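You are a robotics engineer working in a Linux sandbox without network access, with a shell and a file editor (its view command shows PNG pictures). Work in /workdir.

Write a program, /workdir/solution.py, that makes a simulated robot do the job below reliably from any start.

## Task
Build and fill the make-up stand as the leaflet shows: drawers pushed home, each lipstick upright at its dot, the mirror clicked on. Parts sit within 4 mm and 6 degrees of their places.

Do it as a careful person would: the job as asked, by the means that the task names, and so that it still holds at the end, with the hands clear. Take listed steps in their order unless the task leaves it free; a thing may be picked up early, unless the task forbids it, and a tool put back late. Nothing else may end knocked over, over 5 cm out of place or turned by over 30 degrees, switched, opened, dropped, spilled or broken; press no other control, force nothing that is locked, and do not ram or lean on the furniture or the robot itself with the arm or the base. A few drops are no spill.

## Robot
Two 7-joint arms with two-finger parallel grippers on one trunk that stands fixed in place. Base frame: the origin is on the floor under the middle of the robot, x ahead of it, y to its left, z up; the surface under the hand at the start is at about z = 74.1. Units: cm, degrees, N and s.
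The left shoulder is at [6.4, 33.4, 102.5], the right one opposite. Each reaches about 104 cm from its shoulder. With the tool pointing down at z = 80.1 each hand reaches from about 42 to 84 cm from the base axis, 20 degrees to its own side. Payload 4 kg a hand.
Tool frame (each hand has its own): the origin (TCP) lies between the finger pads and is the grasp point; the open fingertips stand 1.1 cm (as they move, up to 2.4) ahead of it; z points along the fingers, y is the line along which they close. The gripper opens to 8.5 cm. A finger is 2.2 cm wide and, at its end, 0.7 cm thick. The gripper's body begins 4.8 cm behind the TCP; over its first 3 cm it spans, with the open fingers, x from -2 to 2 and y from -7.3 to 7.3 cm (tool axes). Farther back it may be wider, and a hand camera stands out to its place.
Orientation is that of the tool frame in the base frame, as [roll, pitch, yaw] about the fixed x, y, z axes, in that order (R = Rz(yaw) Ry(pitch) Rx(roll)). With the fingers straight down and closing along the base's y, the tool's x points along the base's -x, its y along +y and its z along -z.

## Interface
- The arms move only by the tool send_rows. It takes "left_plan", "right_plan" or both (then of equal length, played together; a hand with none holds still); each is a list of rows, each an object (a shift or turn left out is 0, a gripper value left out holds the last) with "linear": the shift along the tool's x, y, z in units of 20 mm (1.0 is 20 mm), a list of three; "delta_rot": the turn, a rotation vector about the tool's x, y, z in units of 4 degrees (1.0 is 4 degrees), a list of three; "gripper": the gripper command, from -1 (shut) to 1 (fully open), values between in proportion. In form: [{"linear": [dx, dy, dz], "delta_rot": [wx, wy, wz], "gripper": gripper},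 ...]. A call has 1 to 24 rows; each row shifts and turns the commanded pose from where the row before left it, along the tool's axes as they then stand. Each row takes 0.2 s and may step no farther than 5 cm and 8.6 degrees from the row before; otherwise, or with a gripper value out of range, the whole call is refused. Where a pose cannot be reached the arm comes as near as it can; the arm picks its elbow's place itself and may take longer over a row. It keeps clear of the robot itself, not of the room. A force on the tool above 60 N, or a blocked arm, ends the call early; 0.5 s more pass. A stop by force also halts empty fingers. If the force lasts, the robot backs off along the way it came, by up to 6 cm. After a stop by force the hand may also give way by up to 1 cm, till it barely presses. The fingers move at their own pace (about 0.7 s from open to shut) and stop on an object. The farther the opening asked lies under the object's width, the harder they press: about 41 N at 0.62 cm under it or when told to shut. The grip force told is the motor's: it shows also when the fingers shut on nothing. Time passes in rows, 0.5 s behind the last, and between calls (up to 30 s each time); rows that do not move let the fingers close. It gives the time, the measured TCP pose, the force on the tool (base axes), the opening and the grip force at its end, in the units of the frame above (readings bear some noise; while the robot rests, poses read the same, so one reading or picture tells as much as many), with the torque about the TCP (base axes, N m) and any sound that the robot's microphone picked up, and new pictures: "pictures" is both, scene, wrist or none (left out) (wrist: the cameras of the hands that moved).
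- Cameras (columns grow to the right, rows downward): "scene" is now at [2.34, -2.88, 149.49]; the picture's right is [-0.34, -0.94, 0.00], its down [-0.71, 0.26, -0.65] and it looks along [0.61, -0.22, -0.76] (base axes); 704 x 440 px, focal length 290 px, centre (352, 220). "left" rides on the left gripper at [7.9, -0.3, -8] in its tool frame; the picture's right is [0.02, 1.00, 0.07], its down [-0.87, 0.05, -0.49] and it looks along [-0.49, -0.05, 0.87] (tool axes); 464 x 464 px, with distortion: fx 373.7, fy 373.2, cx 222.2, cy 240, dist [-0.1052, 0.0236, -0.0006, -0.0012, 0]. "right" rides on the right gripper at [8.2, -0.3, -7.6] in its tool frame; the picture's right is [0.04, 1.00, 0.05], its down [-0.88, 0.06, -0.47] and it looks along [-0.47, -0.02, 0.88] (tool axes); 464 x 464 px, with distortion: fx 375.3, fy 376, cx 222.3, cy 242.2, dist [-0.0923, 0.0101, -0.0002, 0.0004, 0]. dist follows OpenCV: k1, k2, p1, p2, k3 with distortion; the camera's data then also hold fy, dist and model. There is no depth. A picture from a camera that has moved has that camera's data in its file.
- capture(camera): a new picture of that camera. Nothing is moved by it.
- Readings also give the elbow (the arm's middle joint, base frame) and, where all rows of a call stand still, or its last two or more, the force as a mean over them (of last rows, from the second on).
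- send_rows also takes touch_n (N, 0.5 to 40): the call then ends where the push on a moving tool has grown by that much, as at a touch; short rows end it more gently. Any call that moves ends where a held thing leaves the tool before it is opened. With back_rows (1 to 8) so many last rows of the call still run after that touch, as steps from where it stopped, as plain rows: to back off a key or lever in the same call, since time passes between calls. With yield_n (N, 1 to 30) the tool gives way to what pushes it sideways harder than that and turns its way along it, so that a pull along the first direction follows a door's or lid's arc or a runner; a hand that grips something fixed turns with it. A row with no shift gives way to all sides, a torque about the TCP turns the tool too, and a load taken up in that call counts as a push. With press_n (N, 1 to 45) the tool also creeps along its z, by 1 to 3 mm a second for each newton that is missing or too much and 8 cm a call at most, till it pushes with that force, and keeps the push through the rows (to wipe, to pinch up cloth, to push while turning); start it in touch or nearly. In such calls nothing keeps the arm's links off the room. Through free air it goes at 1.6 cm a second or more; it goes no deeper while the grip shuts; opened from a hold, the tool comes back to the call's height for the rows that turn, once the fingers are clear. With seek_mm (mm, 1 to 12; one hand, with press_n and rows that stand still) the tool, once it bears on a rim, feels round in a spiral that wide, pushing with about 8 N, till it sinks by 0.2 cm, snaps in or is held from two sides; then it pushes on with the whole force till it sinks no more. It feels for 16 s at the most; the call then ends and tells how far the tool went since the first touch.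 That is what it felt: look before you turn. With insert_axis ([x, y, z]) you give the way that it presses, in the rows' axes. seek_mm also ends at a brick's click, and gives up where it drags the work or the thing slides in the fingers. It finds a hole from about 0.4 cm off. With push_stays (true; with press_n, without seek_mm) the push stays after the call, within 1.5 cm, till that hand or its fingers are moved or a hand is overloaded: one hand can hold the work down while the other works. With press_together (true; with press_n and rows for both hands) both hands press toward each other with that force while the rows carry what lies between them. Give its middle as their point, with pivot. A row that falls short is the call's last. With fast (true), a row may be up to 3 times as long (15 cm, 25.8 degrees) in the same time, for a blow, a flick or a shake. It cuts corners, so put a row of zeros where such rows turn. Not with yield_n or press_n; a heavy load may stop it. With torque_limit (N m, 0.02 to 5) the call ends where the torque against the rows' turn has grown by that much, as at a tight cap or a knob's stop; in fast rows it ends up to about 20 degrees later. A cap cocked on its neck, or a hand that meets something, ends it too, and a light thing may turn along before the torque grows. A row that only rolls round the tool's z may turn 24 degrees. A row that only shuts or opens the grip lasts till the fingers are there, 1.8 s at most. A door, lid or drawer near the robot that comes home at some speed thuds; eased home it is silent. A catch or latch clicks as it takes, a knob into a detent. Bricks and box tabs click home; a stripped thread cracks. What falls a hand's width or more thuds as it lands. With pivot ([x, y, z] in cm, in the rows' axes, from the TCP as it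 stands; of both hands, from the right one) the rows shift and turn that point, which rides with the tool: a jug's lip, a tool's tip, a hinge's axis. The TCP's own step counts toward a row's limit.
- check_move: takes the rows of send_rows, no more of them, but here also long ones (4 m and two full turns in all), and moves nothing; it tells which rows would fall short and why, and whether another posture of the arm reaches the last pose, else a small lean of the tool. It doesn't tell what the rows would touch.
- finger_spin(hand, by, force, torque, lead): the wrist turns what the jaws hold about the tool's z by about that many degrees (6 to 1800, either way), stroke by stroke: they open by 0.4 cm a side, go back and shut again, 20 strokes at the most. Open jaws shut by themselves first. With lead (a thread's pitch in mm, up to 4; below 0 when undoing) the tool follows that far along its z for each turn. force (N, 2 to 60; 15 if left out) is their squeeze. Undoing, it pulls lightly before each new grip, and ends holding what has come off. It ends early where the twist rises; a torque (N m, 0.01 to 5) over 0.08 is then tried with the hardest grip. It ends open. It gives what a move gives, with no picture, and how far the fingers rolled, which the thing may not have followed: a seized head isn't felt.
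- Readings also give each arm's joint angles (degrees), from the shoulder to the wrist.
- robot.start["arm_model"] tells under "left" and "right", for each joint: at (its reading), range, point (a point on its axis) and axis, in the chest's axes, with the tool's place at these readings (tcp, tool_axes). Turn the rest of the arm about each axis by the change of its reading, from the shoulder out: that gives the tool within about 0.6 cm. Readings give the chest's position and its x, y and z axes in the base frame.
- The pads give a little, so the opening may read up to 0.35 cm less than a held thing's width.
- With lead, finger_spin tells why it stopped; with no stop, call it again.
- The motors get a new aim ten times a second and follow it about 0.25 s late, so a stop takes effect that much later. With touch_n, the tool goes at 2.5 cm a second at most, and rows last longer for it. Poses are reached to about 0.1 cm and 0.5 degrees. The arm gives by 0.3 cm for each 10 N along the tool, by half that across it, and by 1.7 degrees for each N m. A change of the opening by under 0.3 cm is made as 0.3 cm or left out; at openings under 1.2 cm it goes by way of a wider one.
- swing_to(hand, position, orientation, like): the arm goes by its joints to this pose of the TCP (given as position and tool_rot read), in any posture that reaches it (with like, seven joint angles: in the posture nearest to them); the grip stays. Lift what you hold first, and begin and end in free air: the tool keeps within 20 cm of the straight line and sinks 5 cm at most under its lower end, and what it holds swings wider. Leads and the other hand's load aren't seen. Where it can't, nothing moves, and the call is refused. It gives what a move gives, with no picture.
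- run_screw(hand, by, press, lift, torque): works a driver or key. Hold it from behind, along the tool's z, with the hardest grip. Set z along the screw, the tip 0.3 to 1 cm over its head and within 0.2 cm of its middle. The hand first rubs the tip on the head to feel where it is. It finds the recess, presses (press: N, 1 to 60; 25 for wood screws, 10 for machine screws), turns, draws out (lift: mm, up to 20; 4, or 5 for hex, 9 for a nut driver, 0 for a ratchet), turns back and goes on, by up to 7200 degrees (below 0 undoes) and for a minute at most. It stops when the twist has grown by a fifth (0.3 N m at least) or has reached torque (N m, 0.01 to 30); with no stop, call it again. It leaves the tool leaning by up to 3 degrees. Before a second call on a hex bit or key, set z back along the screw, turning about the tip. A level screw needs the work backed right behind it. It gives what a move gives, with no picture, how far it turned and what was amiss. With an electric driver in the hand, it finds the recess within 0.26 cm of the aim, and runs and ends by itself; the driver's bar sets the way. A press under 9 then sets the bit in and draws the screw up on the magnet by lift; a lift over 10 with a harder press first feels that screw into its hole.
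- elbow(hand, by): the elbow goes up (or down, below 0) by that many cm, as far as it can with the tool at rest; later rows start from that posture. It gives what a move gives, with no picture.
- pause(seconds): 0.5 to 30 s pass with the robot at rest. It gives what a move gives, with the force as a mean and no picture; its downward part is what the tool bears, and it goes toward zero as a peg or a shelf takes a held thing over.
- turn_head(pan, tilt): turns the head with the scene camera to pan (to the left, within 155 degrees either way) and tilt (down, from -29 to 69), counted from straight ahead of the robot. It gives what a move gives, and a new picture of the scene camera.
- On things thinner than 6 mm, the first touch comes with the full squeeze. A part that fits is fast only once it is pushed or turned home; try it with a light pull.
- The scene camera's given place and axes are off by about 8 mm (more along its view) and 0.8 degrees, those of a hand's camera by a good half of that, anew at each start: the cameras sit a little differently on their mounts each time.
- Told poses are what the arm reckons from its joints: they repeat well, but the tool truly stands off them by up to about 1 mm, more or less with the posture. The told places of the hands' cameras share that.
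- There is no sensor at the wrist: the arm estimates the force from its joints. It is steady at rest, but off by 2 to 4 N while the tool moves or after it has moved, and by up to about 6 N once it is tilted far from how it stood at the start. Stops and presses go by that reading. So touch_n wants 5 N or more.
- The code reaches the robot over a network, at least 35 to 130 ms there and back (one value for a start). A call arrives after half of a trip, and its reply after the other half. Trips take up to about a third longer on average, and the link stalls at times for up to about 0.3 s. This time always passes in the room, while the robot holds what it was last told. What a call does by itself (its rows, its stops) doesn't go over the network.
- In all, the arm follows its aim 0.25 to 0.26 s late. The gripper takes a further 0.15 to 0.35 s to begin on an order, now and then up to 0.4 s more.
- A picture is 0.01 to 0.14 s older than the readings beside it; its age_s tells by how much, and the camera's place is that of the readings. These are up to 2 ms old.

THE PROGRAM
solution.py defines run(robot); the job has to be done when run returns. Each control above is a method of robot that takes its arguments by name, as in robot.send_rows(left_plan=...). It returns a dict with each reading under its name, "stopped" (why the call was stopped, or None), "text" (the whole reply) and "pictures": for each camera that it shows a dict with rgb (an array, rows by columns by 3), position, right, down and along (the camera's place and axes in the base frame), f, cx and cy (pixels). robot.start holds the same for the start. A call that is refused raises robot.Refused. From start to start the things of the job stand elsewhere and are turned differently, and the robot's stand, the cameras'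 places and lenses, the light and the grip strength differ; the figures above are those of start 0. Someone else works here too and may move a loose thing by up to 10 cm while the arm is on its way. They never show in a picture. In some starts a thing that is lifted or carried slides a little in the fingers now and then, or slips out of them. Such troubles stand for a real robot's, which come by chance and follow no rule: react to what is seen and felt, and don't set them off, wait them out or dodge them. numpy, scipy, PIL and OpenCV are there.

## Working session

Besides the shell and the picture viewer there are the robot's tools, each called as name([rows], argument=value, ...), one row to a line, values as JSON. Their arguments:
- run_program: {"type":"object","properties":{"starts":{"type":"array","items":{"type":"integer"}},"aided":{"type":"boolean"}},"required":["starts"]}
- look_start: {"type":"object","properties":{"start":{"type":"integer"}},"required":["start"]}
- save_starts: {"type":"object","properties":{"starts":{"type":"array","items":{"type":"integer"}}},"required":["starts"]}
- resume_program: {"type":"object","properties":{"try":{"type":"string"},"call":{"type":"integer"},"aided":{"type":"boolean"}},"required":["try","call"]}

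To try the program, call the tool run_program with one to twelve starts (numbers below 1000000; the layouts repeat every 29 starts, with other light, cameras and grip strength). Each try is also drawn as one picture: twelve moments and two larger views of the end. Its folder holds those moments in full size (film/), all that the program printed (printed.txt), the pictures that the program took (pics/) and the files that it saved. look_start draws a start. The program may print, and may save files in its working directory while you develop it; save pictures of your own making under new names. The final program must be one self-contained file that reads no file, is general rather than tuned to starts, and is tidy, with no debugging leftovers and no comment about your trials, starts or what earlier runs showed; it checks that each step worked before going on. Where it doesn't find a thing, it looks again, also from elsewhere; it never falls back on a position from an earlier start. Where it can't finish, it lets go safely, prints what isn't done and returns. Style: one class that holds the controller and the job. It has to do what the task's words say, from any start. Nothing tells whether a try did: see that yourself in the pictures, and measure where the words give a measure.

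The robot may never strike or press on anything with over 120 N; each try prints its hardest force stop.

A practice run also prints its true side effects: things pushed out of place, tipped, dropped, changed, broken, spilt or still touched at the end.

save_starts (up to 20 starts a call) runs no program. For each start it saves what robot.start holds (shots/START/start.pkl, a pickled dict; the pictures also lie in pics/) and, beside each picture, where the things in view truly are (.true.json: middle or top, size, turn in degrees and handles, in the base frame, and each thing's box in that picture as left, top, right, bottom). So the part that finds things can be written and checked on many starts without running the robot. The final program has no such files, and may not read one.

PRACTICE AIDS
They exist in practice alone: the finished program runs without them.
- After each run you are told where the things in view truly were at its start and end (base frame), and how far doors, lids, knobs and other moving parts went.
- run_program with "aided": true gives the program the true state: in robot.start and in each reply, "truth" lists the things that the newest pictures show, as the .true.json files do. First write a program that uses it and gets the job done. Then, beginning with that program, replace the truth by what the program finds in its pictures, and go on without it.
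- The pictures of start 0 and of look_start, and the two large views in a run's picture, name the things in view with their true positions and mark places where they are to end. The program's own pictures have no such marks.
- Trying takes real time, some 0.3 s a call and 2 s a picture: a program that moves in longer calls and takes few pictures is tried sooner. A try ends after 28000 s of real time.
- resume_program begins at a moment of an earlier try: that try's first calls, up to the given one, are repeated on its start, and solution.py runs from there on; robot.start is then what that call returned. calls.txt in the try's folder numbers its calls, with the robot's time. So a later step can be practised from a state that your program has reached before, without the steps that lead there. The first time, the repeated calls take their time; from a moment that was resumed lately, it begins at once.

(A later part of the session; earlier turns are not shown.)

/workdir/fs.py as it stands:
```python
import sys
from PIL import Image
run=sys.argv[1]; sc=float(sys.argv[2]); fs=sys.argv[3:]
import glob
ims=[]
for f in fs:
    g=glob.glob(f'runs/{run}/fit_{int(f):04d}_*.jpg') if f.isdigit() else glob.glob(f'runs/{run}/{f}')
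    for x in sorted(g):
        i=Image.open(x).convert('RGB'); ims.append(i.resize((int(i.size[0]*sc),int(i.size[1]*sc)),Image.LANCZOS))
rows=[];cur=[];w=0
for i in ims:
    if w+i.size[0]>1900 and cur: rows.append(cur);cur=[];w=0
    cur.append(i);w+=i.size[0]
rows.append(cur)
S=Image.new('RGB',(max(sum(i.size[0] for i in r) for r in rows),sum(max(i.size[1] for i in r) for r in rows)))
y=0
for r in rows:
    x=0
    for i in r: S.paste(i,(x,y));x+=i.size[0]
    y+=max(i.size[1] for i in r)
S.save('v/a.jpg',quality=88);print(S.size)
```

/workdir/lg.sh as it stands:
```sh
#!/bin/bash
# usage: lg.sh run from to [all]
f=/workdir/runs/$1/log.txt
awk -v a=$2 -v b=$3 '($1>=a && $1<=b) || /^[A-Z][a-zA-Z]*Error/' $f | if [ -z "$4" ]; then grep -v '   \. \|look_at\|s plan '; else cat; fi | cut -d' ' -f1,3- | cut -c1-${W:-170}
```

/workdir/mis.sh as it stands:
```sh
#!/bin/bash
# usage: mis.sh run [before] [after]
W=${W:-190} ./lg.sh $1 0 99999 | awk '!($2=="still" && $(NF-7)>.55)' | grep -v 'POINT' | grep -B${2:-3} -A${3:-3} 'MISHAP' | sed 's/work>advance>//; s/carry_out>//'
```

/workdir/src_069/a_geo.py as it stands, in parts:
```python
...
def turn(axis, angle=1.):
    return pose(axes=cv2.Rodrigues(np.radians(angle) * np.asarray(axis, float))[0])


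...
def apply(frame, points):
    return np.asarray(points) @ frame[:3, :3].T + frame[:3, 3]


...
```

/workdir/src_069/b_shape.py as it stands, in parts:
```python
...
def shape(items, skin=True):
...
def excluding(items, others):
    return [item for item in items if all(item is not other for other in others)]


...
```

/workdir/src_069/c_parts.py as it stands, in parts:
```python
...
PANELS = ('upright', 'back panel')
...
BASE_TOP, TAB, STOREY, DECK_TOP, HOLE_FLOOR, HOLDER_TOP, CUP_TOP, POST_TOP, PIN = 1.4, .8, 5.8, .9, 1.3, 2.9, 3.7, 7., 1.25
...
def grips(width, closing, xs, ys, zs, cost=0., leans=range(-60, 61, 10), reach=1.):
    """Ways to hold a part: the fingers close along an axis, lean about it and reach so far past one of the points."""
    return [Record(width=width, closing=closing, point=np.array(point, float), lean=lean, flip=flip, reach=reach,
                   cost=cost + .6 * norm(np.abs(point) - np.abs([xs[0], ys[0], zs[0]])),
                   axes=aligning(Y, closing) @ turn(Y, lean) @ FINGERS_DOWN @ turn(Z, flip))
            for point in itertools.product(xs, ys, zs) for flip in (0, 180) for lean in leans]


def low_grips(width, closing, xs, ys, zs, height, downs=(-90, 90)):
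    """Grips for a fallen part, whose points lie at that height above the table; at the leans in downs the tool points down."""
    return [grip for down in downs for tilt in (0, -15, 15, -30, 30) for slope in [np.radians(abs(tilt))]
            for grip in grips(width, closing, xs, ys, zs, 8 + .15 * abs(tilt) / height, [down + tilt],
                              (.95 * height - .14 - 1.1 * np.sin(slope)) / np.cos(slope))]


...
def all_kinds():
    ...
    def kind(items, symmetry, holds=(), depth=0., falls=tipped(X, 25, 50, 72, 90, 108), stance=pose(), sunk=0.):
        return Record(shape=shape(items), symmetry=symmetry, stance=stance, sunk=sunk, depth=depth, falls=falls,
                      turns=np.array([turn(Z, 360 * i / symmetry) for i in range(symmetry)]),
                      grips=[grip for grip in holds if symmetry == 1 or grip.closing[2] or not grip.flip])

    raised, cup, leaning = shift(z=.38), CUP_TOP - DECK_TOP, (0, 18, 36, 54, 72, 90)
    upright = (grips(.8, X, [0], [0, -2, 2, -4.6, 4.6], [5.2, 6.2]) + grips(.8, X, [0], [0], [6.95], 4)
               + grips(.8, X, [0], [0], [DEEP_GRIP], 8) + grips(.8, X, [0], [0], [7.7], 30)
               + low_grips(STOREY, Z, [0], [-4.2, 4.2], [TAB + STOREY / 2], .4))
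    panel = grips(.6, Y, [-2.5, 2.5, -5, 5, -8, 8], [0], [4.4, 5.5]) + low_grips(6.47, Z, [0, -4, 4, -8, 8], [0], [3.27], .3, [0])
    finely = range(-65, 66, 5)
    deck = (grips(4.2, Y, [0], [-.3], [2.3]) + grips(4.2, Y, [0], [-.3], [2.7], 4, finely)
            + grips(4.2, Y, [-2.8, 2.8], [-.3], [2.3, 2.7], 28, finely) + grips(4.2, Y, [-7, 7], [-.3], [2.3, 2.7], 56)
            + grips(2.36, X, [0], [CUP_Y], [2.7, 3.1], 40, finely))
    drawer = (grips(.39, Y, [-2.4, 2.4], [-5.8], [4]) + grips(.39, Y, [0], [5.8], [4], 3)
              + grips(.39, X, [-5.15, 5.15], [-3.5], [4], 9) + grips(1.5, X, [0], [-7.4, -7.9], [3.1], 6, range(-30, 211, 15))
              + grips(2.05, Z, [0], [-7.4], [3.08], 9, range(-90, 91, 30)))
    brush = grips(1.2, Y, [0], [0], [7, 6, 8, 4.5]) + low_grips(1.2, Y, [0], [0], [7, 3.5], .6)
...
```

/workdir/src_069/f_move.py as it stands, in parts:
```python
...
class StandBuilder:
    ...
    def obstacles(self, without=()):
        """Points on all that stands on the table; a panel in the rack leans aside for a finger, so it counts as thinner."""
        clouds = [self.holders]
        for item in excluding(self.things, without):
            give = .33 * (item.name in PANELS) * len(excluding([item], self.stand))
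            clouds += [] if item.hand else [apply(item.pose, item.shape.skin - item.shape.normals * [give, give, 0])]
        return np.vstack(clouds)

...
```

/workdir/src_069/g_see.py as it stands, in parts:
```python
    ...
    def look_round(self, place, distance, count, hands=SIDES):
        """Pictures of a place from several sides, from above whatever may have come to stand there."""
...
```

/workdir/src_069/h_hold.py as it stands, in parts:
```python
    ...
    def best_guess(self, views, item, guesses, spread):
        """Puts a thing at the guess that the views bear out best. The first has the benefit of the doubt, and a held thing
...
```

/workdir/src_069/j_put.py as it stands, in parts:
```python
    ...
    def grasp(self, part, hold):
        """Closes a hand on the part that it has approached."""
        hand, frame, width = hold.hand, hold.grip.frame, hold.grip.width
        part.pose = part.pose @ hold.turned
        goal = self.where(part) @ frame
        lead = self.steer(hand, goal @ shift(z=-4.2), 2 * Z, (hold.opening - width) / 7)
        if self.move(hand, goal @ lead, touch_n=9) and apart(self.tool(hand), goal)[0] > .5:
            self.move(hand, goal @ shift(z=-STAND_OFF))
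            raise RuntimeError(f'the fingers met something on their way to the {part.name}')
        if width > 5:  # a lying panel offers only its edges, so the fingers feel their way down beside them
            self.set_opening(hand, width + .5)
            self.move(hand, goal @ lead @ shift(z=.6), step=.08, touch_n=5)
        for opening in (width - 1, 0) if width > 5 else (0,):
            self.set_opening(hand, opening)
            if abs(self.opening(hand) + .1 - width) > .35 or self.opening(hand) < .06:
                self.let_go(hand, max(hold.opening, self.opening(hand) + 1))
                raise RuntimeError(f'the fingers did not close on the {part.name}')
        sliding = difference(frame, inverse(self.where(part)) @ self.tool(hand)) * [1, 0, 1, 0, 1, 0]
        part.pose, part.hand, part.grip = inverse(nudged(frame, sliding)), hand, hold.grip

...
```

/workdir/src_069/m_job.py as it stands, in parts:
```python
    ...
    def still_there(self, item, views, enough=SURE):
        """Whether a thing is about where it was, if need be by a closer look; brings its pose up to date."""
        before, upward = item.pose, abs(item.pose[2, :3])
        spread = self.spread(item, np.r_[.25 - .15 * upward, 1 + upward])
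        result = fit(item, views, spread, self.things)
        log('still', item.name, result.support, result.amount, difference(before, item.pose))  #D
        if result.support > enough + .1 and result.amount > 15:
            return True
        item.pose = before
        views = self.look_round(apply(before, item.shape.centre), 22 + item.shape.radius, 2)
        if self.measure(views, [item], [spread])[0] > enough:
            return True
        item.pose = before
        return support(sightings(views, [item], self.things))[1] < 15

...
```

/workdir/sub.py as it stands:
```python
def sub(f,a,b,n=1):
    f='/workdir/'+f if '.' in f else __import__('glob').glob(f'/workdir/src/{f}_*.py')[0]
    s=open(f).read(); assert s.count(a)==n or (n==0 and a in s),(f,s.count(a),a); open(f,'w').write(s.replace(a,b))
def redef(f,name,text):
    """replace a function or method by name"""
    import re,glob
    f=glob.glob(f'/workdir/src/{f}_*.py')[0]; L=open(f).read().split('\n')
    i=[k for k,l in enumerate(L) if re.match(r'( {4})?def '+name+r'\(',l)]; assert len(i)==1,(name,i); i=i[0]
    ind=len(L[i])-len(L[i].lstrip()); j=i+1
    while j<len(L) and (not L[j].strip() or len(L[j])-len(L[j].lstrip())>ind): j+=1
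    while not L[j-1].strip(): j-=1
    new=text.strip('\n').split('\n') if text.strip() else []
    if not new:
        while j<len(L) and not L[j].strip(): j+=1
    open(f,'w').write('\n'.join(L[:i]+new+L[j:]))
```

```bash
cd /workdir; grep -v "   \. \|look_at\|likeliest\| plan " runs/069_start171/log.txt | awk '$1>=40' | grep -v "still .* 0\.[6-9]\|POINT\|measure base" | cut -c1-180 | head -50; echo; grep "CHOSEN upr" runs/068_start171/log.txt runs/069_start200/log.txt| cut -c1-180
```

```text
48 72s calibrated 24.64 73.56 [0.09 -0.08 0.76 -0.11 -0.05 0.44] [-0.11 0.23 1.2 -0.26 0.46 0.45] 0.85 0.93
48 115s RIM 0.58 -168.20 4.60
48 133s CHOSEN upright left [0 0 5.2] 0 1.24 3.10 left [0 0 5.2] 0 1.53 3.10 meet None cost 2.77
53 144s measure upright 0.79 [-0.03 -0.05 0.01 0.02 0.22 -0.06]
65 167s measure upright 0.72 [0 -0.04 -0.06 -0.13 0.07 -0.08] base 0.91 [-0.02 -0.01 -0.03 0.02 0.02 0.03] [0 -0.01 -0.01 0.08 -0.01 -0.05]
70 173s short upright 0.06
72 176s measure upright 0.63 [0 -0.03 -0.02 -0.07 0.01 -0.02] base 0.84 [-0.03 0.04 -0.01 0.05 0 -0.13] [-0.02 -0.02 0.03 0.02 -0.01 -0.02]
76 180s measure upright 0.73 [0.02 -0.02 0.1 0.12 0.11 -0.01] base 0.91 [0.04 0.01 0.02 0.02 -0.03 0.01] [-0.02 0 -0.01 0.04 -0.03 -0.04]
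76 180s PLACED upright [0.02 0.02 0.02 -0.04 -0.21 0]
76 185s jobs [14, 14, 10, 24, 10, 26, 10, 26, 28, 16, 14, 14, 16, 28, 16, 16, 17, 17, 8, 14]
76 192s stand 522 stay 68.20 best 71.80 41.30 [64.18 16.55 73.56 0 0 -62.1] [64.18 13.55 73.56 0 0 -167.1]
76 192s DRAG left -10 16 16
80 197s measure upright 0.76 [-0.06 -0.04 0.01 0.02 0.33 0.08]
92 228s measure upright 0.72 [-0.02 0.1 0.07 -0.37 0.16 0.33] base 0.82 [0.11 0.18 -0.02 -0.02 0.08 1.09] [0.01 0.02 0.01 -0.04 -0.06 -0.06]
94 241s CHOSEN upright left [0 0 5.2] 0 11.25 1.10 left [0 0 5.2] 0 0.19 3.10 meet None cost 11.44
99 248s measure upright 0.66 [0.17 0.41 0.01 -0.02 -0.08 0.64]
103 251s MISHAP the fingers met something on their way to the upright work>advance>carry_out>fetch>grasp
140 283s still upright 0.54 146.18 [0.47 0.29 -0.02 -1.33 1.53 0.52]
148 292s measure upright 0.50 [0.48 0.26 0 -0.6 1.39 0.73] [0.01 0.01 -0.01 -0.01 0.01 0]
148 308s CHOSEN upright left [0 0 7.7] 0 40.62 1.40 left [0 0 7.7] 0 16.63 3.10 meet None cost 57.25
152 317s measure upright 0.69 [0.71 0.01 -0.01 0 0.16 -0.89]
156 321s MISHAP the fingers met something on their way to the upright work>advance>carry_out>fetch>grasp
195 369s ASIDE back panel [42 60 73.53 0 0 44.4]
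201 383s measure back panel 0.85 [0 -0.01 0 -0.07 -0.02 0]
207 391s MISHAP stopped in row 6 (left hand): the held thing left the tool work>advance>carry_out>set_down>travel>cross>move>play
242 420s ELBOW right [75 25 33 106 -9 21 122] [51 23 0 105 31 23 86]
256 436s REFOUND back panel [48.66 62.59 73.55 -0.3 -0.1 44.2]
256 451s MISHAP no hand can put the upright aside work>advance>plan_step>plan_aside
295 507s MISHAP no hand can put the upright aside work>advance>plan_step>plan_aside
332 564s MISHAP no hand can bring the upright to its place work>advance>plan_step
370 615s MISHAP no hand can bring the upright to its place work>advance>plan_step
405 648s ELBOW right [61 36 45 91 -35 57 102] [33 31 0 90 -4 50 76]
409 665s MISHAP no hand can bring the upright to its place work>advance>plan_step
448 730s MISHAP no hand can bring the upright to its place work>advance>plan_step

runs/068_start171/log.txt:48 168s CHOSEN upright left [0 0 5.2] 0 1.24 3.10 left [0 0 5.2] 0 1.52 3.10 meet None cost 2.76
runs/068_start171/log.txt:94 275s CHOSEN upright left [0 0 5.2] 0 11.32 1.10 left [0 0 5.2] 0 0.19 3.10 meet None cost 11.50
runs/068_start171/log.txt:128 329s CHOSEN upright left [0 0 5.2] 0 2.20 2.10 left [0 0 5.2] 0 0.40 3.10 meet None cost 2.60
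runs/069_start200/log.txt:49 161s CHOSEN upright left [0 0 5.2] 0 1.43 3.10 left [0 0 5.2] 0 1.72 3.10 meet None cost 3.15
runs/069_start200/log.txt:96 257s CHOSEN upright left [0 0 5.2] 0 11.24 1.10 left [0 0 5.2] 0 0.11 3.10 meet None cost 11.36
runs/069_start200/log.txt:130 308s CHOSEN upright left [0 0 5.2] 0 2.37 2.10 left [0 0 5.2] 0 0.24 3.10 meet None cost 2.61
```

```bash
cd /workdir && grep -v "   \. \|look_at\|likeliest\| plan " runs/069_start195/log.txt | awk '/CHOSEN post/{f=1} f' | grep -v "still .* 0\.[6-9]\|POINT\|measure deck\|ELBOW" | cut -c1-180 | head -40; for r in 183 199; do grep -B3 -A1 "ASTRAY" runs/069_start$r/log.txt | cut -c1-200; done
```

```text
49 151s    . l 7 [61.69 29.44 107.97] err [-0.05 0.07 -0.03] 0.28 F [-2.4 -1.7 -2.6] open 3.24  
50 152s    . l 6 [61.74 29.39 86.53] err [0 0.02 0] 0.25 F [-0.8 -0.9 -0.5] open 3.24  
50 152s ELBOW left [-40 46 -53 119 -59 -19 93] [-5 32 0 120 -121 18 142]
51 154s ASTRAY left 0.02 0.25 [-11 33 -9 120 50 -14 -28] [61.74 29.37 86.53 -179.7 -40 -20.2]
51 154s MISHAP the left arm did not follow its way work>advance>approach>poise>travel>cross
267 456s    . l 42 [71.94 14.93 108.74] err [-0.02 -0.1 -0.11] 0.22 F [-0.6 0.6 -3.9] open 4.05  
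268 459s    . l 9 [60.16 19.16 89.91] err [-0.07 -0.04 -0.1] 0.42 F [-2 0.7 -5.7] open 4.05  
268 459s ELBOW left [-38 45 -57 117 -64 -8 111] [-1 30 0 118 -101 28 135]
269 465s ASTRAY left 0.13 0.42 [-29 38 -40 117 60 -6 -18] [60.23 19.2 90.01 -179.5 -45 -41.2]
269 465s MISHAP the left arm did not follow its way work>advance>carry_out>insert>poise>travel>cross
--
308 538s    . l 9 [59.47 31.57 106.83] err [0.07 0.02 -0.07] 0.34 F [-0.9 0.1 -3.6] open 4.05  
309 540s    . l 8 [60.34 19.19 90.04] err [0.13 0.03 -0.05] 0.42 F [-3.2 1.7 -4.5] open 4.05  
309 540s ELBOW left [-34 41 -49 117 -14 -3 58] [-1 30 0 118 -101 28 134]
310 545s ASTRAY left 0.14 0.42 [-16 32 -21 118 78 -17 -41] [60.21 19.16 90.09 -179.6 -45 -41.2]
310 545s MISHAP the left arm did not follow its way work>advance>carry_out>insert>poise>travel>cross
--
351 619s    . l 9 [59.34 31.57 107.02] err [0.05 0.04 -0.02] 0.17 F [-1.2 0.6 -5.4] open 4.05  
352 622s    . l 8 [60.3 19.2 90.02] err [0.08 0.05 -0.06] 0.22 F [-1.4 -1.6 -2.7] open 4.05  
352 622s ELBOW left [-34 41 -49 117 -13 -3 57] [-1 30 0 118 -100 28 134]
353 627s ASTRAY left 0.11 0.22 [-17 33 -22 117 79 -17 -41] [60.22 19.15 90.08 -179.6 -45 -41.2]
353 627s MISHAP the left arm did not follow its way work>advance>carry_out>insert>poise>travel>cross
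```

```bash
cd /workdir && ./lg.sh 069_start171 94 104 all | cut -c1-200; ./lg.sh 069_start171 152 156 all | cut -c1-200; ./lg.sh 068_start171 94 104 all | cut -c1-200 | tail -8;  python fs.py 069_start171 .6 53 99 152
```

```text
94    . l 7 [74.72 17.24 84.92] err [0.09 -0.05 -0.06] 0.40 F [2 0.9 -0.1] open 3.04  
94 POINT 2
94 plan upright left [0 0 5.2] 0 11.31 1.10 left [0 0 5.2] 0 0.19 3.10 meet None cost 11.50
94 plan upright left [0 0 5.2] 0 11.25 1.10 left [0 0 5.2] 0 0.19 3.10 meet None cost 11.44
94 plan upright None
94 plan upright None
94 CHOSEN upright left [0 0 5.2] 0 11.25 1.10 left [0 0 5.2] 0 0.19 3.10 meet None cost 11.44
95    . l 2 [74.72 17.24 84.91] err [0.09 -0.05 -0.07] 0.40 F [2.1 1 0] open 1.12  
97    . l 10 [70.88 41.9 87.18] err [0.02 -0.04 0.04] 0.35 F [1.7 -0.9 -1.6] open 1.12  
98    . l 9 [57.55 61.79 87.2] err [-0.12 -0.09 0.07] 0.43 F [3.2 -1.5 0.3] open 1.12  
99 measure upright 0.66 [0.17 0.41 0.01 -0.02 -0.08 0.64]
100    . l 6 [57.19 61.61 84.42] err [-0.07 -0.11 0.08] 0.17 F [2.9 -1.2 1.4] open 1.12 {'touch_n': 20} 
101    . l 2 [57.29 61.69 84.37] err [-0.01 -0.11 0.08] 0.29 F [2 -1.7 1.5] open 1.12 {'touch_n': 20} 
102    . l 4 [57.32 61.69 83.09] err [0.02 -0.12 3] 0.23 F [1.9 -1.6 1.7] open 1.12 {'touch_n': 9} stopped in row 2 (left hand): touch; the commanded pose now lies on the
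103    . l 4 [57.2 61.71 87.08] err [-0.06 0 -0.06] 0.17 F [1.2 -0.2 -1.1] open 1.12  
103 MISHAP the fingers met something on their way to the upright work>advance>carry_out>fetch>grasp
103 POINT mishap
152 measure upright 0.69 [0.71 0.01 -0.01 0 0.16 -0.89]
153    . l 6 [56.07 59.85 86.59] err [-0.12 0.13 -0.08] 0.23 F [1.4 -0.8 0.9] open 1.41 {'touch_n': 20} 
154    . l 2 [56.15 59.75 86.6] err [-0.12 0.12 -0.12] 0.28 F [0.5 -0.8 -0.3] open 1.41 {'touch_n': 20} 
155    . l 4 [56.36 59.74 83.25] err [-0.02 0.15 0.73] 0.02 F [0.1 -1.3 1] open 1.41 {'touch_n': 9} stopped in row 4 (left hand): touch; the commanded pose now lies on th
156    . l 5 [56.12 59.79 89.45] err [0 0.04 -0.01] 0.18 F [0.6 -3 -3.6] open 1.41  
156 MISHAP the fingers met something on their way to the upright work>advance>carry_out>fetch>grasp
156 POINT mishap
97    . l 10 [70.45 40.46 87.18] err [-0.01 0.03 -0.02] 0.46 F [3.2 -0.5 -0.4] open 1.12  
98    . l 9 [57.47 58.88 87.23] err [-0.08 -0.04 0.07] 0.55 F [3.5 -2.4 0.1] open 1.12  
99 measure upright 0.83 [-0.06 0 -0.01 -0.03 0.09 0.95]
100    . l 6 [57.52 58.86 84.39] err [-0.06 -0.03 0.04] 0.38 F [2.2 0.1 -0.4] open 1.12 {'touch_n': 20} 
101    . l 2 [57.53 58.87 84.43] err [-0.09 -0.04 0.11] 0.59 F [2.2 0.2 -0.4] open 1.12 {'touch_n': 20} 
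102    . l 2 [57.62 58.89 84.37] err [-0.04 -0.04 0.11] 0.54 F [1.7 -0.4 -1.4] open 1.12 {'touch_n': 20} 
103    . l 4 [57.55 58.95 80.13] err [-0.11 0.02 0.07] 0.64 F [1.7 0.2 0.7] open 1.12 {'touch_n': 9} 
104    . l 2 [57.54 58.93 80.12] err [-0.12 0 0.06] 0.29 F [1.5 0.2 0.9] open 0.76  
(1668, 556)
```

View /workdir/v/a.jpg

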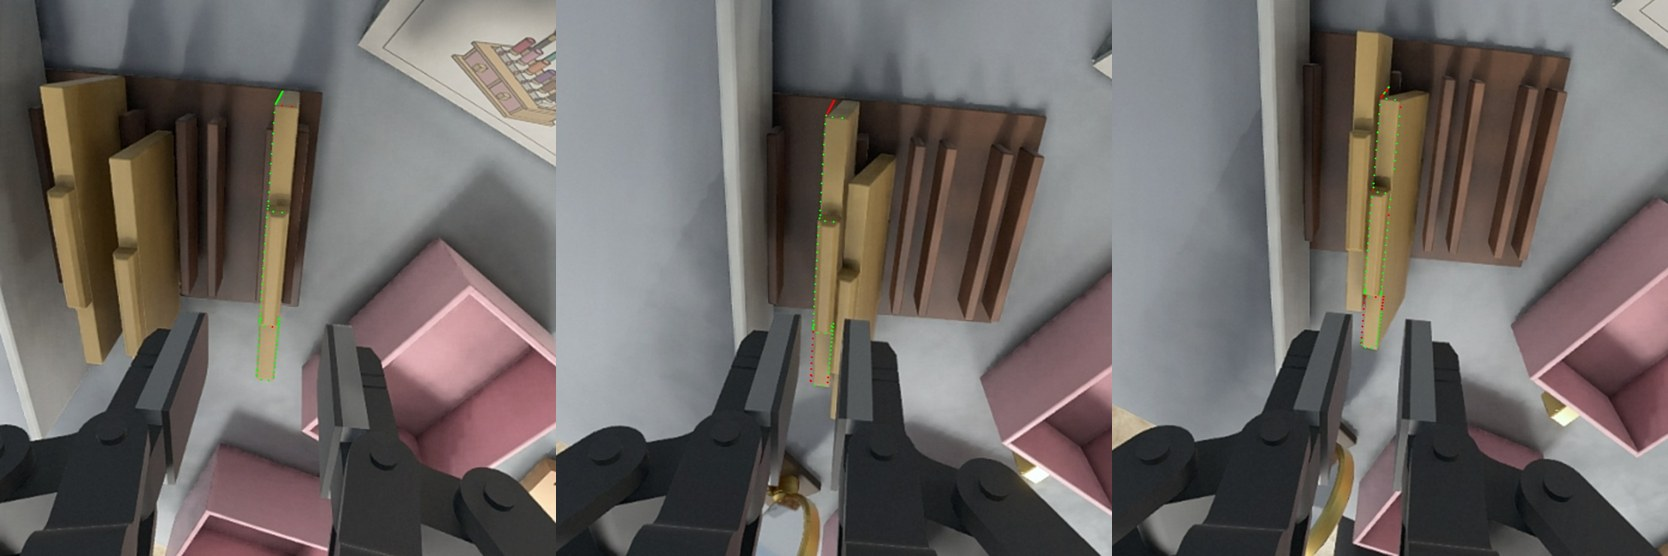

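```bash
cd /workdir && sed -n 26,31p src/c_parts.py; grep -n "def overlaps" -A8 src/*.py | cut -c1-220; cat > e35.py <<'EOF'
from sub import *
sub('c','''               + low_grips(STOREY, Z, [0], [-4.2, 4.2], [TAB + STOREY / 2], .4))
''','''               + grips(.8, X, [0], [-5.5, 5.5, -6.2, 6.2], [5.2], 12) + grips(5., Y, [-.8, .8], [0], [7.88], 20, [0])
               + low_grips(STOREY, Z, [0], [-4.2, 4.2], [TAB + STOREY / 2], .4))
''')
sub('f','''            give = .33 * (item.name in PANELS) * len(excluding([item], self.stand))
            clouds += [] if item.hand else [apply(item.pose, item.shape.skin - item.shape.normals * [give, give, 0])]
''','''            give = .33 * (item.name in PANELS) * len(excluding([item], self.stand)) * (item.shape.high < 1)
            clouds += [] if item.hand else [apply(item.pose, item.shape.skin - item.shape.normals * give)]
''')
sub('m','''        views = self.look_round(apply(before, item.shape.centre), 22 + item.shape.radius, 2)
''','''        views = self.look_round(apply(before, item.shape.centre), 22 + item.shape.radius, 2)
        if item.name in PANELS:  # it may have come to lean either way
            lengthwise = np.eye(3)[np.argmax(item.shape.high[:2])]
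            self.best_guess(views, item, [before @ turn(lengthwise, angle) for angle in (0, -4, 4, -8, 8, -12, 12)], spread)
''')
EOF
python e35.py; echo /workdir/runs/069_start171/state_103.pkl > resume.txt; python build.py recover
```

```text
def upright_items():
    items = [item for item in box(.4, 6, (TAB, TAB + STOREY), 'wood') if item[0] == 'solid' or abs(item[1][1]) > 2.5]
    return items + [item for item in box(.38, 2.48, (.05, 7.3), 'wood')
                    if item[0] == 'solid' or not TAB < item[1][2] < TAB + STOREY]


src/g_see.py:91:    def overlaps(self, item, others):
src/g_see.py-92-        """Whether a thing would reach into one of the others, or lie in the leaflet's plane like a picture in it."""
src/g_see.py-93-        points = apply(self.where(item), item.shape.skin - .15 * item.shape.normals)
src/g_see.py-94-        for other in others:
src/g_see.py-95-            depth, share = (.8, .4) if other.name == 'leaflet' else (-.1, .08)
src/g_see.py-96-            local = apply(inverse(self.where(other)), points)
src/g_see.py-97-            if norm(local - other.shape.centre, axis=1).min() < other.shape.radius and (distance_to(other.shape, local) < depth).mean() > share:
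src/g_see.py-98-                return True
src/g_see.py-99-        return False
2715 lines
```

```bash
cd /workdir && cat > e36.py <<'EOF'
from sub import *
sub('c',"grips(5., Y, [-.8, .8], [0], [7.88], 20, [0])","grips(4.96, Y, [-.8, .8], [0], [7.3], 20, [0], .37)")
sub('j',"        if width > 5:  # a lying panel offers only its edges, so the fingers feel their way down beside them","        if width > 4.4:  # a panel's edges offer little hold, so the fingers feel their way down beside them")
sub('j',"(width - 1, 0) if width > 5 else","(width - 1, 0) if width > 4.4 else")
EOF
python e36.py; python build.py recover
```

```text
2715 lines
```

resume_program(try="069_start171", call=103)

```text
start 171: the program ran to its end; ended at 423 s after 161 calls; force stops 0; side effects: none; picture: runs/070_start171/film.png
truly, at the start (base frame, cm): make-up stand base middle [64.1, 16.6, 74.2], turned -62.0 degrees; upright panel middle [57.7, 61.9, 77.4], turned 133.0 degrees; upright panel middle [57.5, 58.9, 77.4], turned 134.0 degrees; upright panel middle [62.8, 56.4, 77.4], turned 133.0 degrees; white back panel middle [55.1, 64.6, 77.0], turned 43.0 degrees; pink drawer middle [45.8, 38.6, 76.1], turned 22.0 degrees; pink drawer middle [62.3, 43.9, 76.1], turned -80.0 degrees; top deck middle [92.2, 5.1, 75.3], turned 171.0 degrees; ruby lipstick middle [71.9, -1.3, 76.9], turned -112.0 degrees; rose lipstick middle [73.5, 2.3, 76.9], turned 37.0 degrees; coral lipstick middle [59.0, -11.7, 76.9], turned -91.0 degrees; plum lipstick middle [80.8, -27.6, 76.9], turned 25.0 degrees; cocoa lipstick middle [72.4, -8.7, 76.9], turned 5.0 degrees; onyx lipstick middle [60.4, -4.0, 76.9], turned -180.0 degrees; black powder brush middle [49.1, 2.0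, 80.2], turned 138.0 degrees; teal shadow brush middle [50.5, -1.9, 79.5], turned 24.0 degrees
truly, at the end (base frame, cm): make-up stand base middle [64.1, 13.4, 74.2], turned -166.0 degrees; upright panel middle [53.4, 10.6, 77.6], turned 14.0 degrees; upright panel middle [57.6, 58.2, 76.9], turned 134.0 degrees; white back panel middle [54.5, 64.5, 77.0], turned 44.0 degrees; pink drawer middle [45.8, 38.6, 76.1], turned 22.0 degrees; pink drawer middle [62.3, 43.9, 76.1], turned -80.0 degrees; top deck middle [92.2, 5.1, 75.3], turned 171.0 degrees; ruby lipstick middle [71.9, -1.3, 76.9], turned -112.0 degrees; rose lipstick middle [73.5, 2.3, 76.9], turned 37.0 degrees; coral lipstick middle [59.0, -11.7, 76.9], turned -91.0 degrees; cocoa lipstick middle [72.4, -8.7, 76.9], turned 5.0 degrees; onyx lipstick middle [60.4, -4.0, 76.9], turned -180.0 degrees; black powder brush middle [49.1, 2.0, 80.2], turned 138.0 degrees; teal shadow brush middle [50.5, -1.9, 79.5], turned 24.0 degrees; teal shadow brush middle [53.3, -9.9, 79.5], turned 19.0 degrees; black powder brush middle [51.9, -5.9, 80.2], turned -144.0 degrees
Mishap: resumed.
Mishap: stopped in row 4 (left hand): the held thing left the tool.
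elf.stand) > n: raise EOFError('recovered')
                            ^^^^^^^^^^^^^^^^^^^^^^^^^^^
EOFError: recovered

calls 264 real 233
```

```bash
cd /workdir && grep -v "look_at\|likeliest\| plan " runs/070_start171/log.txt | grep -v "still \(deck\|dra\|.*lip\|.*brush\|mir\|post\)\|POINT\|measure base" | awk '$3!="." || ($1>143 && $1<166)' | cut -c1-190 | head -60; ls runs/070_start171/*.jpg
```

```text
0 0s resumed /workdir/runs/069_start171/state_103.pkl
103 1s MISHAP resumed first
140 41s still base 0.82 1335.24 [0.02 -0.02 0 0.08 -0.03 -0.04]
140 42s still upright 0.77 304.32 [0.12 -0.02 -0.06 0.14 -1.06 -0.18]
140 42s still upright 0.49 146.69 [0.53 0.28 -0.05 -0.78 1.32 1.44]
146 50s    . l 9 [49.01 54.9 91.72] err [-0.09 0.09 -0.02] 0.24 F [2.3 -2 -0.9] open 8.51  
147 52s    . l 8 [50.43 63.18 95.07] err [-0.05 0.04 -0.09] 0.11 F [1.5 -1.6 -1.5] open 8.51  
148 52s measure upright 0.86 [-0.09 0.02 0 0.03 0.82 0.03] [-0.01 0.01 -0.03 -0.01 -0.04 0.01]
148 53s still back panel 0.72 283.81 [-0.46 0.11 -0.31 0.14 -0.24 1.24]
148 53s still upright 0.80 117.96 [0.02 -0.08 -0.16 -0.67 0.52 0.17]
148 57s CHOSEN upright left [0 -6.2 5.2] 0 8.10 2.10 left [0 -6.2 5.2] 0 7.73 3.10 meet None cost 15.83
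149 60s    . l 2 [50.35 63.19 95.09] err [-0.13 0.05 -0.07] 0.19 F [1.8 -1.2 -0.5] open 2.13  
151 62s    . l 11 [61.09 65.9 86.93] err [-0.18 0.12 -0.12] 0.20 F [1.6 -1 0.1] open 2.13  
152 63s measure upright 0.65 [-0.1 0.1 0 -0.01 0.12 0.27]
153 64s    . l 5 [61.18 65.8 84.16] err [-0.09 0.11 -0.1] 0.33 F [1.9 -0.6 -0.2] open 2.13 {'touch_n': 20} 
154 66s    . l 4 [61.16 65.82 79.94] err [-0.17 0.11 -0.12] 0.33 F [1.2 -1.3 1.7] open 2.07 {'touch_n': 9} 
155 67s    . l 2 [61.18 65.8 79.95] err [-0.15 0.09 -0.11] 0.29 F [1.3 -1.2 1.2] open 0.76  
157 78s    . l 34 [61.25 65.83 84.18] err [-0.08 0.12 -0.08] 0.26 F [1.3 0 -2.6] open 0.76 {'touch_n': 40} 
159 82s    . r 12 [50.88 -7 106.67] err [0.04 -0.19 -0.06] 0.26 F [0 1.8 0] open 8.47  
160 86s    . r 12 [50.28 -31.19 106.09] err [0.1 -0.09 -0.11] 0.34 F [-0.5 0.5 -0.4] open 8.47  
161 88s    . r 10 [44.05 -44.15 107.84] err [0.05 -0.15 -0.16] 0.47 F [0.7 -0.5 0] open 8.47  
163 90s    . l 9 [64.6 56.5 88.36] err [-2.14 20.65 -1.47] 25.36 F [2.7 -0.2 -0.1] open 0.00  stopped in row 4 (left hand): the held thing left the tool
163 90s MISHAP stopped in row 4 (left hand): the held thing left the tool work>adv>advance>carry_out>insert>poise>travel>cross>move>play
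164 91s    . l 5 [64.58 56.53 88.36] err [-0.02 0.03 0] 0.10 F [4 -0.4 -0.5] open 0.00  
199 123s still base 0.84 1333.85 [-0.02 -0.02 0.03 -0.01 0 -0.01]
199 124s still upright 0.76 298.31 [0 -0.01 -0.01 -0.04 0.07 0.04]
199 124s still upright 0.23 156.95 [0.6 -0.04 0.14 -0.16 1.21 0.27]
207 135s measure upright 0.26 [0.02 0.05 0.02 0.54 -0.18 0] [0 -0.01 0 0.01 0 0]
207 135s still back panel 0.75 313.21 [-0.13 0.21 0.19 -0.14 -0.02 0.77]
217 148s REFOUND upright [56.53 59.49 74.13 1.4 32.8 -44.8]
228 160s REFOUND upright [61.19 65.76 73.9 9.4 0.3 133.9]
228 162s CHOSEN upright left [0 0 5.2] -10 1.15 3.10 left [0 0 5.2] -10 1.80 3.10 meet None cost 2.95
232 167s measure upright 0.86 [-0.01 -0.06 -0.01 -0.02 0.01 -0.02]
244 200s ELBOW left [0 42 -32 92 18 46 39] [20 37 0 94 -12 44 64]
250 209s measure upright 0.77 [-0.01 -0.02 0.08 0.1 -0.02 0.05] base 0.91 [0.04 0.02 0.02 -0.03 0.02 0.02] [-0.02 0.04 -0.02 0 -0.02 -0.02]
256 224s short upright 0.02
260 228s measure upright 0.69 [0 0 0.01 0.18 -0.01 0.03] base 0.84 [0.13 -0.04 -0.03 0 0.01 -0.14] [0.02 0.04 -0.02 0.01 0.02 0.03]
264 233s measure upright 0.67 [0.01 0.06 0.05 -0.27 1.04 -0.11] base 0.87 [0 -0.02 0.07 0 -0.03 0.02] [-0.02 0.03 -0.03 0.01 -0.02 0.05]
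264 233s PLACED upright [-0.03 -0.02 0.01 -0.04 -0.11 -0.21]
264 233s Traceback (most recent call last):
  File "solution.py", line 2712, in run
    builder.recover()
    ~~~~~~~~~~~~~~~^^
  File "solution.py", line 2680, in recover
    self.run()
    ~~~~~~~~^^
  File "solution.py", line 2542, in run
    self.work()
    ~~~~~~~~~^^
  File "solution.py", line 2528, in work
    self.advance()
    ~~~~~~~~~~~~^^
  File "solution.py", line 2677, in adv
    if len(self.stand) > n: raise EOFError('recovered')
                            ^^^^^^^^^^^^^^^^^^^^^^^^^^^
EOFError: recovered

runs/070_start171/fit_0140_base.jpg
runs/070_start171/fit_0148_upright.jpg
runs/070_start171/fit_0152_upright.jpg
runs/070_start171/fit_0199_base.jpg
runs/070_start171/fit_0207_upright.jpg
runs/070_start171/fit_0217_refound.jpg
runs/070_start171/fit_0228_refound.jpg
runs/070_start171/fit_0232_upright.jpg
runs/070_start171/fit_0250_upright.jpg
runs/070_start171/fit_0260_upright.jpg
runs/070_start171/fit_0264_upright.jpg
```

```bash
cd /workdir && ls && ./mis.sh 069_start195 | grep -v likeliest | head -120
```

```text
amp.txt
ba.py
ba2.pkl
ba2.py
ba3.py
ba4.py
build.py
col.py
dev.py
dims.py
drops.txt
dry.py
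dry_041.txt
dry_041b.txt
e1.py
e10.py
e11.py
e12.py
e13.py
e14.py
e15.py
e16.py
e17.py
e18.py
e19.py
e2.py
e20.py
e21.py
e22.py
e23.py
e24.py
e25.py
e26.py
e27.py
e28.py
e29.py
e3.py
e30.py
e31.py
e32.py
e33.py
e34.py
e35.py
e36.py
e4.py
e5.py
e6.py
e7.py
e8.py
e9.py
exp.txt
extra.py
fs.py
hue.py
jt.py
lg.sh
lib0.py
mis.sh
mont.py
p0.py
pics
resume.txt
rows.py
runs
s1.pkl
shots
solution.py
src
src_040
src_041
src_045
src_050
src_057
src_062
src_064
src_068
src_069
start0
stats.py
sub.py
t1.py
t2.py
t_alarm.py
t_align.py
t_area.py
t_b.py
t_bp.py
t_c.py
t_col2.py
t_col3.py
t_col4.py
t_col5.py
t_deck.py
t_dk.py
t_dk2.py
t_dk9.py
t_dr.py
t_edge.py
t_edge2.py
t_edge3.py
t_edge4.py
t_find.py
t_flat.py
t_g.py
t_hand.py
t_hole.py
t_lay.py
t_leaf.py
t_lip.py
t_nudge.py
t_path.py
t_perch.py
t_post.py
t_post2.py
t_post3.py
t_post4.py
t_post5.py
t_postcol.py
t_pull.py
t_rule.py
t_rule2.py
t_sag.py
t_slide.py
t_slide1.py
t_swing.py
t_tmp.py
t_w.py
t_way.py
t_why.py
tape.py
tr.py
v
vt.py
w
268 measure deck 0.66 [0 0 0 0.02 0 0]
277 CHOSEN deck right [0 -0.3 2.7] 45 13.88 4.80 right [0 -0.3 2.7] 45 10.88 4.80 meet None cost 24.76
285 measure deck 0.71 [0 0 0 -0.08 -0.04 0]
290 MISHAP stopped in row 7 (right hand): the held thing left the tool fetch>lift>play
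324 measure base 0.73 [-0.04 0 -0.12 -0.3 0.13 -0.06] [-0.04 0.05 -0.05 0.18 -0.15 -0.01] [0.07 -0.09 0.11 0.05 -0.08 -0.1] [-0.06 0.03 -0.02 0.14 -0.12 0.02]
331 measure shadow brush 0.64 [-0.01 -0.06 0.05 0.21 -0.32 0] [0.01 -0.01 0 0.02 0.01 0]
336 measure powder brush 0.66 [0.01 -0.08 -0.01 0.2 -0.22 0] [0 0 0 0 0 0]
--
796 short powder brush 0.06
800 measure powder brush 0.77 [-0.05 -0.07 0.08 -0.79 -0.14 0] deck 0.70 [0.05 -0.06 -0.02 0.02 -0.09 -0.05] [0.03 -0.03 -0.01 0.07 -0.06 -0.07]
800 PLACED powder brush [0.04 0.01 0.07 0.96 -0.14 0]
800 MISHAP no hand can put the post aside plan_step>plan_aside
800 NUDGE post left 6.95 [93.85 72.47 85.34 140 -40 71.6] [-5.69 1.89 0]
849 measure deck 0.74 [0 -0.03 -0.01 0.11 -0.08 0.19] [0.01 -0.02 -0.08 0.12 0.07 -0.11] [-0.06 -0.02 0.02 0.12 -0.08 -0.01] [0 0.01 0.01 -0.1 -0.03 -0.18]
849 still post 0.07 39.13 [0.01 0 0 -0.01 0.02 -0.02]
--
906 REFOUND post [92.92 60.5 78.99 97.1 8.3 50.1]
906 MISHAP no hand can put the post aside plan_step>plan_aside
942 ELBOW left [-35 61 -43 55 -18 84 -9] [-19 55 0 56 -49 95 7]
952 measure deck 0.72 [-0.02 0.11 0.01 0.03 -0.05 0.02] [-0.02 -0.01 -0.02 0.02 0 0]
952 measure deck 0.75 [-0.01 -0.12 -0.02 0.03 0.03 -0.02] [0.02 -0.01 -0.08 0.12 0.07 -0.13] [-0.02 -0.13 -0.02 0.22 0.03 -0.02] [-0.02 0.04 0 -0.14 -0.07 -0.16]
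--
971 REFOUND post [97.54 56.37 78.32 54.8 4.4 -130.3]
971 MISHAP no hand can put the post aside plan_step>plan_aside
1008 measure deck 0.73 [0.02 -0.02 0 0.13 -0.03 0.12] [0.01 -0.03 -0.08 0.12 0.05 -0.07] [0 0.02 0 -0.1 -0.03 -0.2] [-0.03 0.01 0.01 -0.01 -0.05 -0.02]
1008 still post 0.00 0.00 [0 0 0 0 0 0]
1015 measure post 0.57 [-0.02 0 -0.01 -0.3 0.14 -0.09] [0 0 0 0 0 0]
1015 MISHAP no hand can bring the post to its place plan_step
1053 measure deck 0.75 [0 0 0.02 0.08 -0.1 0.17] [-0.01 -0.04 -0.06 0.15 0.02 -0.09] [-0.05 -0.1 0.01 0.19 0.02 0] [0 0 0 -0.09 -0.03 -0.15]
1053 still post 0.00 0.00 [0 0 0 0 0 0]
1059 ELBOW left [24 57 38 63 25 36 0] [8 54 0 62 64 49 -19]
1061 measure post 0.53 [-0.01 -0.01 0 -0.24 0 -0.04] [0 0 0 0 0 0]
1061 MISHAP no hand can bring the post to its place plan_step
1093 ELBOW left [-34 61 -41 55 -19 85 -8] [-19 55 0 56 -49 95 7]
1099 measure deck 0.73 [0.01 -0.03 0.01 0.19 0.05 0.22] [0.01 -0.04 -0.09 0.16 0.08 -0.07] [0 0.01 0.05 -0.14 -0.01 -0.18] [-0.05 0.01 0 -0.01 -0.08 -0.06]
1099 still post 0.00 0.00 [0 0 0 0 0 0]
1106 measure post 0.55 [-0.02 0.03 -0.02 -0.25 -0.23 -0.04] [0 0 0 0 0 0]
1106 MISHAP no hand can bring the post to its place plan_step
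1143 ELBOW right [91 41 48 67 3 70 67] [67 36 0 65 35 77 46]
1145 measure deck 0.72 [0.03 -0.03 0.05 -0.02 -0.05 0.12] [-0.03 -0.05 -0.07 0.11 -0.11 -0.1] [0.02 0.01 0.02 -0.11 0 -0.14] [-0.05 0.03 0.03 -0.04 -0.04 -0.02]
1145 still post 0.00 0.00 [0 0 0 0 0 0]
1151 ELBOW left [1 46 27 60 -20 39 67] [-11 45 0 59 12 37 48]
1153 measure post 0.55 [0 -0.01 0.01 -0.17 -0.11 0.01] [0 0 0 0 0 0]
1153 MISHAP no hand can bring the post to its place plan_step
1199 measure deck 0.76 [-0.03 -0.04 -0.04 -0.03 -0.01 -0.05] [0.02 0.05 0.07 -0.2 0.02 -0.04]
1199 measure deck 0.75 [0.05 0.05 0.02 0.05 0 0.02] [0.01 -0.04 -0.07 0.16 0.04 -0.12] [-0.05 -0.13 0.02 0.2 -0.01 -0.07] [0.03 0 0.04 -0.11 0 -0.11]
1199 still post 0.00 0.00 [0 0 0 0 0 0]
--
1220 REFOUND post [98.64 55.51 78.38 83.5 -1.2 -130.8]
1220 MISHAP no hand can put the post aside plan_step>plan_aside
1257 measure deck 0.74 [0.01 -0.02 0 0.02 -0.04 0.14] [0.01 -0.03 -0.07 0.14 0.03 -0.1] [0.01 0 0.01 -0.08 -0.04 -0.17] [-0.04 0.01 0.02 0 -0.06 -0.01]
1257 still post 0.00 0.00 [0 0 0 0 0 0]
1264 measure post 0.56 [0.04 -0.03 0.06 -0.1 -0.11 -0.38] [0 0 0 0 0 0]
1264 MISHAP no hand can bring the post to its place plan_step
```

```bash
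cd /workdir && ls runs/069_start195 | head -30; wc -l runs/069_start195/printed.txt; cat mis.sh lg.sh
```

```text
calls.txt
film
film.png
fit_0126_upright.jpg
fit_0139_upright.jpg
fit_0146_upright.jpg
fit_0150_upright.jpg
fit_0154_upright.jpg
fit_0164_upright.jpg
fit_0170_upright.jpg
fit_0189_upright.jpg
fit_0197_upright.jpg
fit_0201_upright.jpg
fit_0205_upright.jpg
fit_0221_upright.jpg
fit_0227_upright.jpg
fit_0231_upright.jpg
fit_0236_back.jpg
fit_0249_back.jpg
fit_0257_back.jpg
fit_0261_back.jpg
fit_0268_deck.jpg
fit_0285_deck.jpg
fit_0324_base.jpg
fit_0331_shadow.jpg
fit_0336_powder.jpg
fit_0344_post.jpg
fit_0352_refound.jpg
fit_0364_refound.jpg
fit_0369_deck.jpg
12 runs/069_start195/printed.txt
#!/bin/bash
# usage: mis.sh run [before] [after]
W=${W:-190} ./lg.sh $1 0 99999 | awk '!($2=="still" && $(NF-7)>.55)' | grep -v 'POINT' | grep -B${2:-3} -A${3:-3} 'MISHAP' | sed 's/work>advance>//; s/carry_out>//'
#!/bin/bash
# usage: lg.sh run from to [all]
f=/workdir/runs/$1/log.txt
awk -v a=$2 -v b=$3 '($1>=a && $1<=b) || /^[A-Z][a-zA-Z]*Error/' $f | if [ -z "$4" ]; then grep -v '   \. \|look_at\|s plan '; else cat; fi | cut -d' ' -f1,3- | cut -c1-${W:-170}
```

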